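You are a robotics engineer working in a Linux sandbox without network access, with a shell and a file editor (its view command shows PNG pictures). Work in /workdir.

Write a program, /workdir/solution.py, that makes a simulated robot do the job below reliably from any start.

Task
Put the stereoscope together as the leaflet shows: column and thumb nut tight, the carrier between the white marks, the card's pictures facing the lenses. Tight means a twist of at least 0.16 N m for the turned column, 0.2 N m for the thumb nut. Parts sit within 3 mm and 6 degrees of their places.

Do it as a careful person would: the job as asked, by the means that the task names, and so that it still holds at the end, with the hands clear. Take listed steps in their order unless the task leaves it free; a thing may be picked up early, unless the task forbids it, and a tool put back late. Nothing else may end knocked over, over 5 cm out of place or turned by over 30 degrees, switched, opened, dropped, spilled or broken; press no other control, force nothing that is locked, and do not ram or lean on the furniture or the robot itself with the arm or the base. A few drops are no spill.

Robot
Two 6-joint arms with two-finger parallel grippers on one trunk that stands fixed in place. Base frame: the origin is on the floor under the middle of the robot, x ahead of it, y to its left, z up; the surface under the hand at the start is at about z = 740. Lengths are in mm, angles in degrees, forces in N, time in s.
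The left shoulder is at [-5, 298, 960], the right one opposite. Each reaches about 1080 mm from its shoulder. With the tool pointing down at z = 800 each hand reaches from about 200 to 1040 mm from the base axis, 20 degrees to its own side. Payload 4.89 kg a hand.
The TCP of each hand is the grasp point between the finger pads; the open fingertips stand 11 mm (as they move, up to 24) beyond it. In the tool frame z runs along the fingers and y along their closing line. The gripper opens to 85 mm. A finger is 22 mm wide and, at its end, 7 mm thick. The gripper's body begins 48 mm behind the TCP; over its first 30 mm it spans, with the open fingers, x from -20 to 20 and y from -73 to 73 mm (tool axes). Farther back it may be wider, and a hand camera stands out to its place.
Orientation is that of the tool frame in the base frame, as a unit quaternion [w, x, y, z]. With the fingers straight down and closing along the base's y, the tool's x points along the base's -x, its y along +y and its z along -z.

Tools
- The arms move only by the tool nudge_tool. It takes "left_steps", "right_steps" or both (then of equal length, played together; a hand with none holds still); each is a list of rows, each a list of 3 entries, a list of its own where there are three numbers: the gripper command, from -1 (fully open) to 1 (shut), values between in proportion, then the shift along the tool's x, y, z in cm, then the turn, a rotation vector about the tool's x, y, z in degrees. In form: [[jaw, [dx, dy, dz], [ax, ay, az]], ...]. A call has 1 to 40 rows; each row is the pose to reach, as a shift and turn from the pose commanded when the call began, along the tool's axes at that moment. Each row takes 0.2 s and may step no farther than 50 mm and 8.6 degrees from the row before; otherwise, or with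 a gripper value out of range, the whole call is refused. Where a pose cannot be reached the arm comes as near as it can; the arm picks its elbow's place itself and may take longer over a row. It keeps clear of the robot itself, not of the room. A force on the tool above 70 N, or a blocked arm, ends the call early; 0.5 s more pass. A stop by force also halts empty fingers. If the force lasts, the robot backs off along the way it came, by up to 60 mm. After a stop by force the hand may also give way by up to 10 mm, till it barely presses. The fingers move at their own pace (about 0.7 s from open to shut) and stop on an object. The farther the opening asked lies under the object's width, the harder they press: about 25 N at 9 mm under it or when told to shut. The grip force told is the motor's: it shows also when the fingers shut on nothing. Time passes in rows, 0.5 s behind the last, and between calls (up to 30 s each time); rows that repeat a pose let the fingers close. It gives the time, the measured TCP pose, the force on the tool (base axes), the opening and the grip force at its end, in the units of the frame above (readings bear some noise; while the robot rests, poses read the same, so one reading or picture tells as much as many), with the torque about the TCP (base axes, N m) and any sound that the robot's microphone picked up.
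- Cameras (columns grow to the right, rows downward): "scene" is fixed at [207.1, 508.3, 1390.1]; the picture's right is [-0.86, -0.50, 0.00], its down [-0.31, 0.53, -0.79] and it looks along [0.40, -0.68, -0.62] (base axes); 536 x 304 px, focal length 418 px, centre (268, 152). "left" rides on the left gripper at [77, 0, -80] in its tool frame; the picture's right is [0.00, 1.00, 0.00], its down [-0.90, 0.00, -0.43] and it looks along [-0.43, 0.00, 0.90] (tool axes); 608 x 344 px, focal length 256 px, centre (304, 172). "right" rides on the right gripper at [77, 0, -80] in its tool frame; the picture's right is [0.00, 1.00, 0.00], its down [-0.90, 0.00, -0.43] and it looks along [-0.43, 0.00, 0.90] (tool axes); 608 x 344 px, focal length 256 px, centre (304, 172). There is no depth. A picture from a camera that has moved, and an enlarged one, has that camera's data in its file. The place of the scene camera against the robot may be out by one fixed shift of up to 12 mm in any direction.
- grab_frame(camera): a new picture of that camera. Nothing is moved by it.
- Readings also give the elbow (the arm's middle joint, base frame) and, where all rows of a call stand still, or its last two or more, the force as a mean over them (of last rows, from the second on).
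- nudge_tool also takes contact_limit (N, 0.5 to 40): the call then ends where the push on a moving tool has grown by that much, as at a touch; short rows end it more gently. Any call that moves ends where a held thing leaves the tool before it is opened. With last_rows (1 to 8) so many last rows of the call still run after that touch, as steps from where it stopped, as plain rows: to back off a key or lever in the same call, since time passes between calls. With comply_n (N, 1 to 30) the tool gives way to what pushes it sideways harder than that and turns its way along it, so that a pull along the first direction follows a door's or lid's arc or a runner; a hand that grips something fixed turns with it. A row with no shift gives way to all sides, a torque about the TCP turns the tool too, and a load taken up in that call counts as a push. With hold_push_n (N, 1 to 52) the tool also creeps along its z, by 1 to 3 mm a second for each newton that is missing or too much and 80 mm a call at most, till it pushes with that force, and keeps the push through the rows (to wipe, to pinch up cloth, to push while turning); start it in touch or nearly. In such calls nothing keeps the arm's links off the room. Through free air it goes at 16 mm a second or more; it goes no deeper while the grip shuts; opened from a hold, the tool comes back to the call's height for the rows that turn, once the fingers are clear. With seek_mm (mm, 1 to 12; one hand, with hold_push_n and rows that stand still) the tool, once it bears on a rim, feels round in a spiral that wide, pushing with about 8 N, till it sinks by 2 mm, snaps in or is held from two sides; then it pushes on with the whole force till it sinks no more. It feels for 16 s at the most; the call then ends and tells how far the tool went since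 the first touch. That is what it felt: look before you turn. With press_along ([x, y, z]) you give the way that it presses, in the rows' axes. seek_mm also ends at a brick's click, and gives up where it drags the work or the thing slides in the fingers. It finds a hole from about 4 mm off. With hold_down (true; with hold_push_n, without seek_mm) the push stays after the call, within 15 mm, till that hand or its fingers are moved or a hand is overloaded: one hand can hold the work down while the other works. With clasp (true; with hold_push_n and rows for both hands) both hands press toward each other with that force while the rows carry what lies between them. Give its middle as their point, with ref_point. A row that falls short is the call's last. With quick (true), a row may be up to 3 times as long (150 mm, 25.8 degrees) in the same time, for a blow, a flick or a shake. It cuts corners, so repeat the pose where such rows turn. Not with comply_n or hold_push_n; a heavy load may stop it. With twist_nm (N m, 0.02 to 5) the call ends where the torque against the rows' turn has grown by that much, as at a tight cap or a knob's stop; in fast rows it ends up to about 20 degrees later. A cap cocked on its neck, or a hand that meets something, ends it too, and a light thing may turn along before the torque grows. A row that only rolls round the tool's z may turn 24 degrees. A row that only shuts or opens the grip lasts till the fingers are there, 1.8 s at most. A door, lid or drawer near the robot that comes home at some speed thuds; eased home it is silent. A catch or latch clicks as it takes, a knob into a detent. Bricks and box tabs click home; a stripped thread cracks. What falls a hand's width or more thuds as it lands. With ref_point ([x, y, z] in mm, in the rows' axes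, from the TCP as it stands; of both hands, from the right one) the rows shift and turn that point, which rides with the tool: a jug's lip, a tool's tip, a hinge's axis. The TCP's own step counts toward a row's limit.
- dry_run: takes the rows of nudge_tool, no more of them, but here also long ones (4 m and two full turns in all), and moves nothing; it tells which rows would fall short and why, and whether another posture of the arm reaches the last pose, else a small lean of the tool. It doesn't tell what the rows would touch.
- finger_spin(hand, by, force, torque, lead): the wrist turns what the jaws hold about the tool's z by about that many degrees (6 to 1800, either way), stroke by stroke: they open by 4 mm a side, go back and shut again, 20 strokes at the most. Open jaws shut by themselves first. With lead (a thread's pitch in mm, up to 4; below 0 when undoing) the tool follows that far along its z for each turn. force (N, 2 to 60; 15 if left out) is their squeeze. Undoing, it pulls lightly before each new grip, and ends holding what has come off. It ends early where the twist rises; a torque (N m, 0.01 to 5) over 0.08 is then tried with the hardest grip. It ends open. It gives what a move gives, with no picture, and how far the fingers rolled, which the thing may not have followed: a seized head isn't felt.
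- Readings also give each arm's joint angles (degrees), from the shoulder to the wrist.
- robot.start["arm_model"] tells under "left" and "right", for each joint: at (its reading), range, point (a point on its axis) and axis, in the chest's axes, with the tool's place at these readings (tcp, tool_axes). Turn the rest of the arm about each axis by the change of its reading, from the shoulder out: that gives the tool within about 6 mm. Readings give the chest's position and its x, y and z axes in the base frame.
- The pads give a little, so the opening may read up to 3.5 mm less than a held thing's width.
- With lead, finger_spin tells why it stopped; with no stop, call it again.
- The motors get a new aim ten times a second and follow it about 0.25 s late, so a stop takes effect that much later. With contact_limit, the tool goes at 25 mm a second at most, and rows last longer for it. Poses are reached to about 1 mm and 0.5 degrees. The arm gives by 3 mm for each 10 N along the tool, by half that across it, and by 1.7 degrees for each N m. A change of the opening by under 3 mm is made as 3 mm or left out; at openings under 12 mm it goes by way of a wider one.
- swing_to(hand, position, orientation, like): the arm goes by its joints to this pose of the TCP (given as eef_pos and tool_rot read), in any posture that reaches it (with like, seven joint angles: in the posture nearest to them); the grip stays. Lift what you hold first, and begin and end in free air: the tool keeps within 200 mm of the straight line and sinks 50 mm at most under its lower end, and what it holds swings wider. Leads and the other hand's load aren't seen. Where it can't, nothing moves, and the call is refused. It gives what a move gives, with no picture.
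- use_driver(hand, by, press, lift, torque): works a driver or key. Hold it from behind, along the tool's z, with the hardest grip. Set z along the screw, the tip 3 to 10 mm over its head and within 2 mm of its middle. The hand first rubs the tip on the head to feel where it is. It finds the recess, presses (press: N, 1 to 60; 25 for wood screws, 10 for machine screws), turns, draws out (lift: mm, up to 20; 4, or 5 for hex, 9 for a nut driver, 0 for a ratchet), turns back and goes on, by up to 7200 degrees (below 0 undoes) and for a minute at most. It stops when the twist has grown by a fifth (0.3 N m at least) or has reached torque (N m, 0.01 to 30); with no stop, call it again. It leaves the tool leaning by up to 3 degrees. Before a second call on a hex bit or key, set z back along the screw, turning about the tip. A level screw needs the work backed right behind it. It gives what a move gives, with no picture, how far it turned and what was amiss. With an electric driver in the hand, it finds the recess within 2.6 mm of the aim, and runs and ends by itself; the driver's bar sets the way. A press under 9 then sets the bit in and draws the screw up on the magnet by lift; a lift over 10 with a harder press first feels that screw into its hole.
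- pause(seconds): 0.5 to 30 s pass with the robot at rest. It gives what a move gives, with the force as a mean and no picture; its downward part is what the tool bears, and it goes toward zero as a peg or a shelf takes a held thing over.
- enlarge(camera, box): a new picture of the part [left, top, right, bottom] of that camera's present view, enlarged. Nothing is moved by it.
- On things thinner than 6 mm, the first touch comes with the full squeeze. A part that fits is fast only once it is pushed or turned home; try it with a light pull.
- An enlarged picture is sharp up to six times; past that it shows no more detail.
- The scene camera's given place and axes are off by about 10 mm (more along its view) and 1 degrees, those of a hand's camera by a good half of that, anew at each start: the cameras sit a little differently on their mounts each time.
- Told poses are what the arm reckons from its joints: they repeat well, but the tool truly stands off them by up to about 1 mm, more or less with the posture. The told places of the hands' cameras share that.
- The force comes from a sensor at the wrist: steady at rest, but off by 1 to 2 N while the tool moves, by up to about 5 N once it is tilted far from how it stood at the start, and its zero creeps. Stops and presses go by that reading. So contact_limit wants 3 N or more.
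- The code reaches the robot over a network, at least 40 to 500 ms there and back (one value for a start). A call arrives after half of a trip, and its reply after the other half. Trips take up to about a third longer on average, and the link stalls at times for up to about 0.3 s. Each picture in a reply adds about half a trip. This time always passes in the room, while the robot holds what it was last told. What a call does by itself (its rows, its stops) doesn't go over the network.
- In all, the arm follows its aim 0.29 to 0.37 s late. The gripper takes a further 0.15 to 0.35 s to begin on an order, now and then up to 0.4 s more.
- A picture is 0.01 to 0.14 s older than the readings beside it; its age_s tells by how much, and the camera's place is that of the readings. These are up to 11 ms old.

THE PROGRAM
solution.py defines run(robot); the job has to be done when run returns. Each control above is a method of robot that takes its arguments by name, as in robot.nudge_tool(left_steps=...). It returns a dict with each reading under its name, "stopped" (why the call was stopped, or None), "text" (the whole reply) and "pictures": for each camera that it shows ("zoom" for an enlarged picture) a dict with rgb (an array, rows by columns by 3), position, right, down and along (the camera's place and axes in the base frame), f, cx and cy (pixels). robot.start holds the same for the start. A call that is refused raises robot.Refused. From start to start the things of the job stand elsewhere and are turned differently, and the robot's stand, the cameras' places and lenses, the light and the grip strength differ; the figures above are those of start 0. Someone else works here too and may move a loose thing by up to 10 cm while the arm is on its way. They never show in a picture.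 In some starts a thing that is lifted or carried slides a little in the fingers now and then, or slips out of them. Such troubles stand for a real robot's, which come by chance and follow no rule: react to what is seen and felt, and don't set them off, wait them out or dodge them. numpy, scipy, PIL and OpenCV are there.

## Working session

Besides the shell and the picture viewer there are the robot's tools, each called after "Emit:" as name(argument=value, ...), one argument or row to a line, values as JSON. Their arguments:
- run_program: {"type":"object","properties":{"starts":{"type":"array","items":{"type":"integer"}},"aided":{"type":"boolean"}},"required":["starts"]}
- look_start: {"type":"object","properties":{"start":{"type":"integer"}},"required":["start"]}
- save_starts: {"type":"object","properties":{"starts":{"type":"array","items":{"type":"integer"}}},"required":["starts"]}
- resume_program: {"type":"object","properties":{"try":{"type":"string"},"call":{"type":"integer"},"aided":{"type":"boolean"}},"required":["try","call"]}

Start 0 reads:
time_s: 0.0
left_eef_pos: [560.4, -1.9, 1089.0]
left_tool_rot: [0.0, 0.001, 1.0, -0.001]
left_wrist_force: [0.0, 0.0, 0.0]
left_ft_torque: [0.0, 0.0, 0.0]
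left_opening: 85.1
left_finger_force: 0.1
left_joint angles: [28.3, 20.6, 0.0, 73.4, 94.0, 90.0, 28.2]
left_elbow: [188.0, 343.0, 1358.1]
right_eef_pos: [510.6, -373.1, 1087.6]
right_tool_rot: [0.001, 0.001, 1.0, 0.0]
right_wrist_force: [0.0, 0.0, 0.0]
right_ft_torque: [0.0, 0.0, 0.0]
right_opening: 85.1
right_finger_force: 0.0
right_joint angles: [-11.3, -7.6, 0.0, 105.2, 97.7, 89.9, -11.2]
right_elbow: [5.9, -402.2, 1381.0]
chest position: [-0.0, 0.0, 960.1]
chest axes: [[1.0, 0.0, 0.0], [0.0, 1.0, 0.0], [0.0, 0.0, 1.0]]
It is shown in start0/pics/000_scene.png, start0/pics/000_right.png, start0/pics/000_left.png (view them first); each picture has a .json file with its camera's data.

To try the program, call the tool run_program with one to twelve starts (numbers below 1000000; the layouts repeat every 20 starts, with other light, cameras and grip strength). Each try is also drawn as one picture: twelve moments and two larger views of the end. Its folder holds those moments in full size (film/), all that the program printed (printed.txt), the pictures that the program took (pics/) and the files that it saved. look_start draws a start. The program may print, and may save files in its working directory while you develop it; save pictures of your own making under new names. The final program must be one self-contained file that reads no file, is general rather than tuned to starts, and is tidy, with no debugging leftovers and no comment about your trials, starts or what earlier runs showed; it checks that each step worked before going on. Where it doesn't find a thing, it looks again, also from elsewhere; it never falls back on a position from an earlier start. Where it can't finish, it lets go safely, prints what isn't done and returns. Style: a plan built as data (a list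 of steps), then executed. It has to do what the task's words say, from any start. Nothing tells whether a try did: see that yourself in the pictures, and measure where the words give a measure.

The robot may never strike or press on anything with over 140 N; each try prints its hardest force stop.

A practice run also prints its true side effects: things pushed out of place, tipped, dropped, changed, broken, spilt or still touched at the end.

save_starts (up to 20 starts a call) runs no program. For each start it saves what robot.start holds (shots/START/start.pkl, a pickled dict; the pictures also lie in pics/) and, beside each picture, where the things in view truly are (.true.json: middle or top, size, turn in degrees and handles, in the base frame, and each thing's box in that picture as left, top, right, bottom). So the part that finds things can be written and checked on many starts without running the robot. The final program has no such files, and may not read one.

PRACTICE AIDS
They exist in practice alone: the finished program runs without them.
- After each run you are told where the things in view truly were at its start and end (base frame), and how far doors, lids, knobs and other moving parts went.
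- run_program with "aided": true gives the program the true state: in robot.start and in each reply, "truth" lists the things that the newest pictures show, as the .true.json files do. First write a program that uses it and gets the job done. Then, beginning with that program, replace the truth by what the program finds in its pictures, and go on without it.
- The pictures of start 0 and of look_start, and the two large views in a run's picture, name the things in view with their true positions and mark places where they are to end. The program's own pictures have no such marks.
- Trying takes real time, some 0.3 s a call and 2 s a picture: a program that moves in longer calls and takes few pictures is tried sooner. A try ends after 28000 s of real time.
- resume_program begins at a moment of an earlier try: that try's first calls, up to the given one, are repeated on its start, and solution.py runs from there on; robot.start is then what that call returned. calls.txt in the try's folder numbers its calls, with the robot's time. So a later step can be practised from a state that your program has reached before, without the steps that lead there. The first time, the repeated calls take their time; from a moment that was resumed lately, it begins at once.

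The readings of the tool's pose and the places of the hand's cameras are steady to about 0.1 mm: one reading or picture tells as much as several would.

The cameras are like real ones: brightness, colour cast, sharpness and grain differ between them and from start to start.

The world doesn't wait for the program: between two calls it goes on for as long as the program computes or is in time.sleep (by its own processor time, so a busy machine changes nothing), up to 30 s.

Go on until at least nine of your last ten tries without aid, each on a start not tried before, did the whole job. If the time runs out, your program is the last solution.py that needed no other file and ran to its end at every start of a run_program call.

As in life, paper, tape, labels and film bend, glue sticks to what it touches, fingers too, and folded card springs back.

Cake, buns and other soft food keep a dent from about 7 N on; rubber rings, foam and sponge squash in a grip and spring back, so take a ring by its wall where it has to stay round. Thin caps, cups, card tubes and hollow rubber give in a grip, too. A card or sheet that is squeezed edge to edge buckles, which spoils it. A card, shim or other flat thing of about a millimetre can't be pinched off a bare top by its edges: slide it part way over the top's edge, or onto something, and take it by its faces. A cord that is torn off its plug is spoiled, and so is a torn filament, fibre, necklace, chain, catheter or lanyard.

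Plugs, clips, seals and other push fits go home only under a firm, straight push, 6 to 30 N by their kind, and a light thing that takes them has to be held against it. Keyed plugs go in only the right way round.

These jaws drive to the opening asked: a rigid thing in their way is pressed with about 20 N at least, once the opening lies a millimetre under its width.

```bash
cd /workdir; ls -laR . | head -50; cat start0/pics/*.json; nproc; free -g; python3 -V
```

```text
.:
total 16
drwxr-xr-x  4 agent agent 4096 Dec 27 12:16 .
drwxr-xr-x 22 root  root  4096 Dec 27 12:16 ..
drwxr-xr-x  2 agent agent 4096 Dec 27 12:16 pics
drwxr-xr-x  3 agent agent 4096 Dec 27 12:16 start0

./pics:
total 8
drwxr-xr-x 2 agent agent 4096 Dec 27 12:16 .
drwxr-xr-x 4 agent agent 4096 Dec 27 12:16 ..

./start0:
total 12
drwxr-xr-x 3 agent agent 4096 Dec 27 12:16 .
drwxr-xr-x 4 agent agent 4096 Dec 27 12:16 ..
drwxr-xr-x 2 agent agent 4096 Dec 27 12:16 pics

./start0/pics:
total 836
drwxr-xr-x 2 agent agent   4096 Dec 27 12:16 .
drwxr-xr-x 3 agent agent   4096 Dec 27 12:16 ..
-rw-r--r-- 1 agent agent    193 Jan  1  1970 000_left.json
-rw-r--r-- 1 agent agent 278522 Jan  1  1970 000_left.png
-rw-r--r-- 1 agent agent    195 Jan  1  1970 000_right.json
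-rw-r--r-- 1 agent agent 327243 Jan  1  1970 000_right.png
-rw-r--r-- 1 agent agent    196 Jan  1  1970 000_scene.json
-rw-r--r-- 1 agent agent 228615 Jan  1  1970 000_scene.png
{"position": [484.0, -1.8, 1168.2], "right": [0.001, 1.0, -0.0008], "down": [0.9026, -0.0005, 0.4306], "along": [0.4306, -0.0012, -0.9026], "f": 255.5, "cx": 304.0, "cy": 172.0, "age_s": 0.023}{"position": [434.1, -373.7, 1167.3], "right": [-0.0004, 1.0, 0.0011], "down": [0.9022, -0.0002, 0.4313], "along": [0.4313, 0.0012, -0.9022], "f": 255.5, "cx": 304.0, "cy": 172.0, "age_s": 0.046}{"position": [207.1, 508.3, 1390.1], "right": [-0.8632, -0.5048, 0.0], "down": [-0.3108, 0.5315, -0.788], "along": [0.3978, -0.6802, -0.6157], "f": 417.6, "cx": 268.0, "cy": 152.0, "age_s": 0.044}2
               total        used        free      shared  buff/cache   available
Mem:               3           0           3           0           0           3
Swap:              0           0           0
Python 3.13.15
```

View /workdir/start0/pics/000_scene.png

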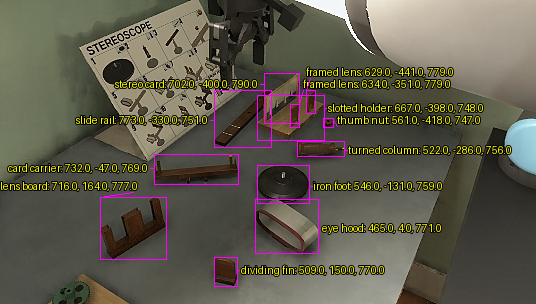

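View /workdir/start0/pics/000_right.png

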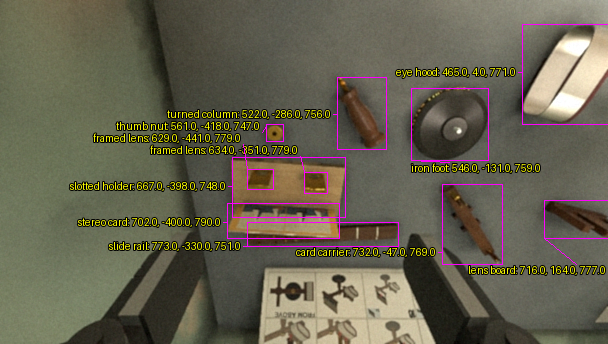

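View /workdir/start0/pics/000_left.png

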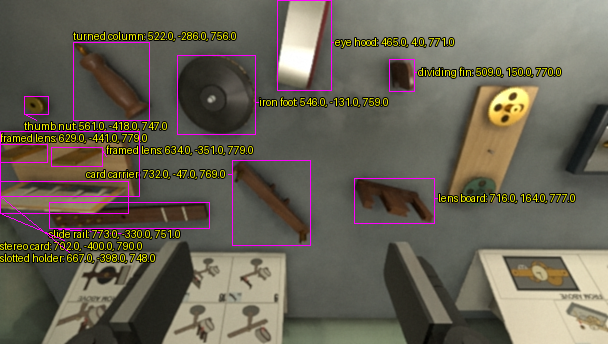

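Emit:
save_starts(
  starts=[0,1,2,3,4,5,6,7,8,9,10,11,12,13,14,15,16,17,18,19],
)

```text
shots/0: start.pkl, pics/000_scene.true.json, pics/000_right.true.json, pics/000_left.true.json
shots/1: start.pkl, pics/000_scene.true.json, pics/000_right.true.json, pics/000_left.true.json
shots/2: start.pkl, pics/000_scene.true.json, pics/000_right.true.json, pics/000_left.true.json
shots/3: start.pkl, pics/000_scene.true.json, pics/000_right.true.json, pics/000_left.true.json
shots/4: start.pkl, pics/000_scene.true.json, pics/000_right.true.json, pics/000_left.true.json
shots/5: start.pkl, pics/000_scene.true.json, pics/000_right.true.json, pics/000_left.true.json
shots/6: start.pkl, pics/000_scene.true.json, pics/000_right.true.json, pics/000_left.true.json
shots/7: start.pkl, pics/000_scene.true.json, pics/000_right.true.json, pics/000_left.true.json
shots/8: start.pkl, pics/000_scene.true.json, pics/000_right.true.json, pics/000_left.true.json
shots/9: start.pkl, pics/000_scene.true.json, pics/000_right.true.json, pics/000_left.true.json
shots/10: start.pkl, pics/000_scene.true.json, pics/000_right.true.json, pics/000_left.true.json
shots/11: start.pkl, pics/000_scene.true.json, pics/000_right.true.json, pics/000_left.true.json
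shots/12: start.pkl, pics/000_scene.true.json, pics/000_right.true.json, pics/000_left.true.json
shots/13: start.pkl, pics/000_scene.true.json, pics/000_right.true.json, pics/000_left.true.json
shots/14: start.pkl, pics/000_scene.true.json, pics/000_right.true.json, pics/000_left.true.json
shots/15: start.pkl, pics/000_scene.true.json, pics/000_right.true.json, pics/000_left.true.json
shots/16: start.pkl, pics/000_scene.true.json, pics/000_right.true.json, pics/000_left.true.json
shots/17: start.pkl, pics/000_scene.true.json, pics/000_right.true.json, pics/000_left.true.json
shots/18: start.pkl, pics/000_scene.true.json, pics/000_right.true.json, pics/000_left.true.json
shots/19: start.pkl, pics/000_scene.true.json, pics/000_right.true.json, pics/000_left.true.json
```

Emit:
look_start(
  start=1,
)

```text
time_s: 0.0
left_eef_pos: [642.2, 76.7, 1015.0]
left_tool_rot: [0.0, 0.0, 1.0, 0.0]
left_wrist_force: [0.0, 0.0, 0.0]
left_ft_torque: [0.0, 0.0, 0.0]
left_opening: 85.1
left_finger_force: 0.1
left_joint angles: [19.1, 25.1, 0.0, 77.8, 102.9, 90.0, 19.1]
left_elbow: [228.1, 354.1, 1345.2]
right_eef_pos: [427.6, -362.3, 1063.9]
right_tool_rot: [0.0, 0.0, 1.0, 0.0]
right_wrist_force: [0.0, 0.0, 0.0]
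right_ft_torque: [0.0, 0.0, 0.0]
right_opening: 85.1
right_finger_force: 0.0
right_joint angles: [-12.2, -19.4, 0.0, 117.5, 98.1, 90.0, -12.2]
right_elbow: [-76.0, -382.9, 1361.0]
chest position: [0.0, -0.0, 960.1]
chest axes: [[1.0, 0.0, 0.0], [0.0, 1.0, 0.0], [0.0, 0.0, 1.0]]
pictures: runs/002_start1/pics/000_scene.png, runs/002_start1/pics/000_right.png, runs/002_start1/pics/000_left.png
```

```bash
cd /workdir; ls -R shots/0 runs; cat shots/0/pics/000_scene.true.json; echo; python3 -c "
import pickle
d=pickle.load(open('shots/0/start.pkl','rb'))
for k,v in d.items():
    if k=='pictures':
        for c,p in v.items(): print(c,{a:(b.shape if a=='rgb' else b) for a,b in p.items()})
    else: print(k,':',v)
"; pip list 2>/dev/null; which gcc g++ cc
```

```text
runs:
002_start1

runs/002_start1:
pics

runs/002_start1/pics:
000_left.json
000_left.png
000_right.json
000_right.png
000_scene.json
000_scene.png

shots/0:
pics
start.pkl

shots/0/pics:
000_left.json
000_left.png
000_left.true.json
000_right.json
000_right.png
000_right.true.json
000_scene.json
000_scene.png
000_scene.true.json
{"time_s": 0.0, "things": [{"name": "iron foot", "centre": [546.0, -131.0, 759.0], "size": [120.0, 120.0, 38.0], "yaw": -17.0, "tilt": 0, "foot_top_z": [740.0, 778.0], "box": [257, 165, 309, 203]}, {"name": "slide rail", "centre": [773.0, -330.0, 751.0], "size": [300.0, 32.0, 22.0], "yaw": 94.0, "tilt": 0, "foot_top_z": [740.0, 762.0], "box": [214, 90, 271, 147]}, {"name": "eye hood", "centre": [465.0, 4.0, 771.0], "size": [47.0, 122.0, 62.0], "yaw": -102.0, "tilt": 0, "foot_top_z": [740.0, 802.0], "box": [255, 199, 318, 253]}, {"name": "lens board", "centre": [716.0, 164.0, 777.0], "size": [21.0, 120.0, 74.0], "yaw": -14.0, "tilt": 0, "foot_top_z": [740.0, 814.0], "box": [100, 197, 166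, 259]}, {"name": "framed lens", "centre": [634.0, -351.0, 779.0], "size": [6.0, 34.0, 66.0], "yaw": -4.0, "tilt": 0, "foot_top_z": [746.0, 812.0], "box": [290, 104, 299, 127]}, {"name": "framed lens", "centre": [629.0, -441.0, 779.0], "size": [6.0, 34.0, 66.0], "yaw": -4.0, "tilt": 0, "foot_top_z": [746.0, 812.0], "box": [306, 90, 315, 113]}, {"name": "dividing fin", "centre": [509.0, 150.0, 770.0], "size": [38.0, 18.0, 60.0], "yaw": 17.0, "tilt": 0, "foot_top_z": [740.0, 800.0], "box": [214, 257, 237, 286]}, {"name": "card carrier", "centre": [732.0, -47.0, 769.0], "size": [38.0, 192.0, 58.0], "yaw": 130.0, "tilt": 0, "foot_top_z": [740.0, 798.0], "box": [154, 154, 238, 184]}, {"name": "stereo card", "centre": [702.0, -400.0, 790.0], "size": [2.0, 178.0, 89.0], "yaw": -4.0, "tilt": 0, "foot_top_z": [746.0, 835.0], "box": [264, 73, 299, 123]}, {"name": "turned column", "centre": [522.0, -286.0, 756.0], "size": [37.0, 37.0, 118.0], "yaw": -145.0, "tilt": 92, "foot_top_z": [736.0, 777.0], "box": [297, 141, 344, 156]}, {"name": "thumb nut", "centre": [561.0, -418.0, 747.0], "size": [27.0, 27.0, 14.0], "yaw": -113.0, "tilt": 0, "foot_top_z": [740.0, 754.0], "box": [323, 118, 333, 127]}, {"name": "slotted holder", "centre": [667.0, -398.0, 748.0], "size": [196.0, 104.0, 16.0], "yaw": -94.0, "tilt": 0, "foot_top_z": [740.0, 756.0], "box": [257, 95, 324, 140]}]}
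stopped : None
text : time_s: 0.0
left_eef_pos: [560.4, -1.9, 1089.0]
left_tool_rot: [0.0, 0.001, 1.0, -0.001]
left_wrist_force: [0.0, 0.0, 0.0]
left_ft_torque: [0.0, 0.0, 0.0]
left_opening: 85.1
left_finger_force: 0.1
left_joint angles: [28.3, 20.6, 0.0, 73.4, 94.0, 90.0, 28.2]
left_elbow: [188.0, 343.0, 1358.1]
right_eef_pos: [510.6, -373.1, 1087.6]
right_tool_rot: [0.001, 0.001, 1.0, 0.0]
right_wrist_force: [0.0, 0.0, 0.0]
right_ft_torque: [0.0, 0.0, 0.0]
right_opening: 85.1
right_finger_force: 0.0
right_joint angles: [-11.3, -7.6, 0.0, 105.2, 97.7, 89.9, -11.2]
right_elbow: [5.9, -402.2, 1381.0]
chest position: [-0.0, 0.0, 960.1]
chest axes: [[1.0, 0.0, 0.0], [0.0, 1.0, 0.0], [0.0, 0.0, 1.0]]
time_s : 0.0
left_eef_pos : [560.4, -1.9, 1089.0]
left_tool_rot : [0.0, 0.001, 1.0, -0.001]
left_wrist_force : [0.0, 0.0, 0.0]
left_ft_torque : [0.0, 0.0, 0.0]
left_opening : 85.1
left_finger_force : 0.1
left_joint angles : [28.3, 20.6, 0.0, 73.4, 94.0, 90.0, 28.2]
left_elbow : [188.0, 343.0, 1358.1]
right_eef_pos : [510.6, -373.1, 1087.6]
right_tool_rot : [0.001, 0.001, 1.0, 0.0]
right_wrist_force : [0.0, 0.0, 0.0]
right_ft_torque : [0.0, 0.0, 0.0]
right_opening : 85.1
right_finger_force : 0.0
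right_joint angles : [-11.3, -7.6, 0.0, 105.2, 97.7, 89.9, -11.2]
right_elbow : [5.9, -402.2, 1381.0]
chest position : [-0.0, 0.0, 960.1]
chest axes : [[1.0, 0.0, 0.0], [0.0, 1.0, 0.0], [0.0, 0.0, 1.0]]
scene {'position': array([ 207.1,  508.3, 1390.1]), 'right': array([-0.8632, -0.5048,  0.    ]), 'down': array([-0.3108,  0.5315, -0.788 ]), 'along': array([ 0.3978, -0.6802, -0.6157]), 'f': 417.6, 'cx': 268.0, 'cy': 152.0, 'age_s': 0.044, 'rgb': (304, 536, 3)}
right {'position': array([ 434.1, -373.7, 1167.3]), 'right': array([-4.0e-04,  1.0e+00,  1.1e-03]), 'down': array([ 9.022e-01, -2.000e-04,  4.313e-01]), 'along': array([ 0.4313,  0.0012, -0.9022]), 'f': 255.5, 'cx': 304.0, 'cy': 172.0, 'age_s': 0.046, 'rgb': (344, 608, 3)}
left {'position': array([ 484. ,   -1.8, 1168.2]), 'right': array([ 1.e-03,  1.e+00, -8.e-04]), 'down': array([ 9.026e-01, -5.000e-04,  4.306e-01]), 'along': array([ 0.4306, -0.0012, -0.9026]), 'f': 255.5, 'cx': 304.0, 'cy': 172.0, 'age_s': 0.023, 'rgb': (344, 608, 3)}
arm_model : {'left': {'at': [28.31, 20.58, 0.0, 73.37, 94.0, 89.96, 28.18], 'range': [[-170.0, 170.0], [-95.0, 112.0], [0.0, 0.0], [2.0, 164.0], [-66.0, 273.0], [-170.0, 170.0], [-175.0, 175.0]], 'point': [[60.0, 420.0, 0.0], [-5.4, 298.5, 0.0], [-5.4, 298.5, 0.0], [188.2, 343.0, 397.9], [532.5, 157.5, 370.9], [472.3, 45.7, 370.9], [560.4, -1.8, 271.0]], 'axis': [[0.0, 0.0, -1.0], [0.4742, 0.8804, 0.0], [0.0, 0.0, 0.0], [0.4742, 0.8804, 0.0], [-0.4742, -0.8804, 0.0], [0.8804, -0.4742, 0.0009], [-0.0005, 0.001, 1.0]], 'slides': [False, False, False, False, False, False, False], 'tcp': [560.4, -1.9, 128.9], 'tool_axes': [[-1.0, 0.0022, -0.0005], [0.0022, 1.0, -0.001], [0.0005, -0.001, -1.0]]}, 'right': {'at': [-11.31, -7.6, 0.0, 105.19, 97.66, 89.94, -11.24], 'range': [[-170.0, 170.0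], [-95.0, 112.0], [0.0, 0.0], [2.0, 164.0], [-66.0, 273.0], [-170.0, 170.0], [-175.0, 175.0]], 'point': [[60.0, -420.0, 0.0], [87.1, -284.7, 0.0], [87.1, -284.7, 0.0], [6.2, -402.1, 421.3], [387.3, -478.3, 369.5], [412.2, -353.8, 369.5], [510.4, -373.3, 269.6]], 'axis': [[0.0, 0.0, 1.0], [0.1962, 0.9806, 0.0], [0.0, 0.0, 0.0], [0.1962, 0.9806, 0.0], [-0.1962, -0.9806, 0.0], [-0.9806, 0.1962, -0.0012], [0.0014, 0.0008, -1.0]], 'slides': [False, False, False, False, False, False, False], 'tcp': [510.6, -373.2, 127.5], 'tool_axes': [[-1.0, 0.0012, -0.0014], [0.0012, 1.0, 0.0008], [0.0014, 0.0008, -1.0]]}}which: no gcc in (/usr/local/sbin:/usr/local/bin:/usr/sbin:/usr/bin:/sbin:/bin)
which: no g++ in (/usr/local/sbin:/usr/local/bin:/usr/sbin:/usr/bin:/sbin:/bin)
which: no cc in (/usr/local/sbin:/usr/local/bin:/usr/sbin:/usr/bin:/sbin:/bin)
```

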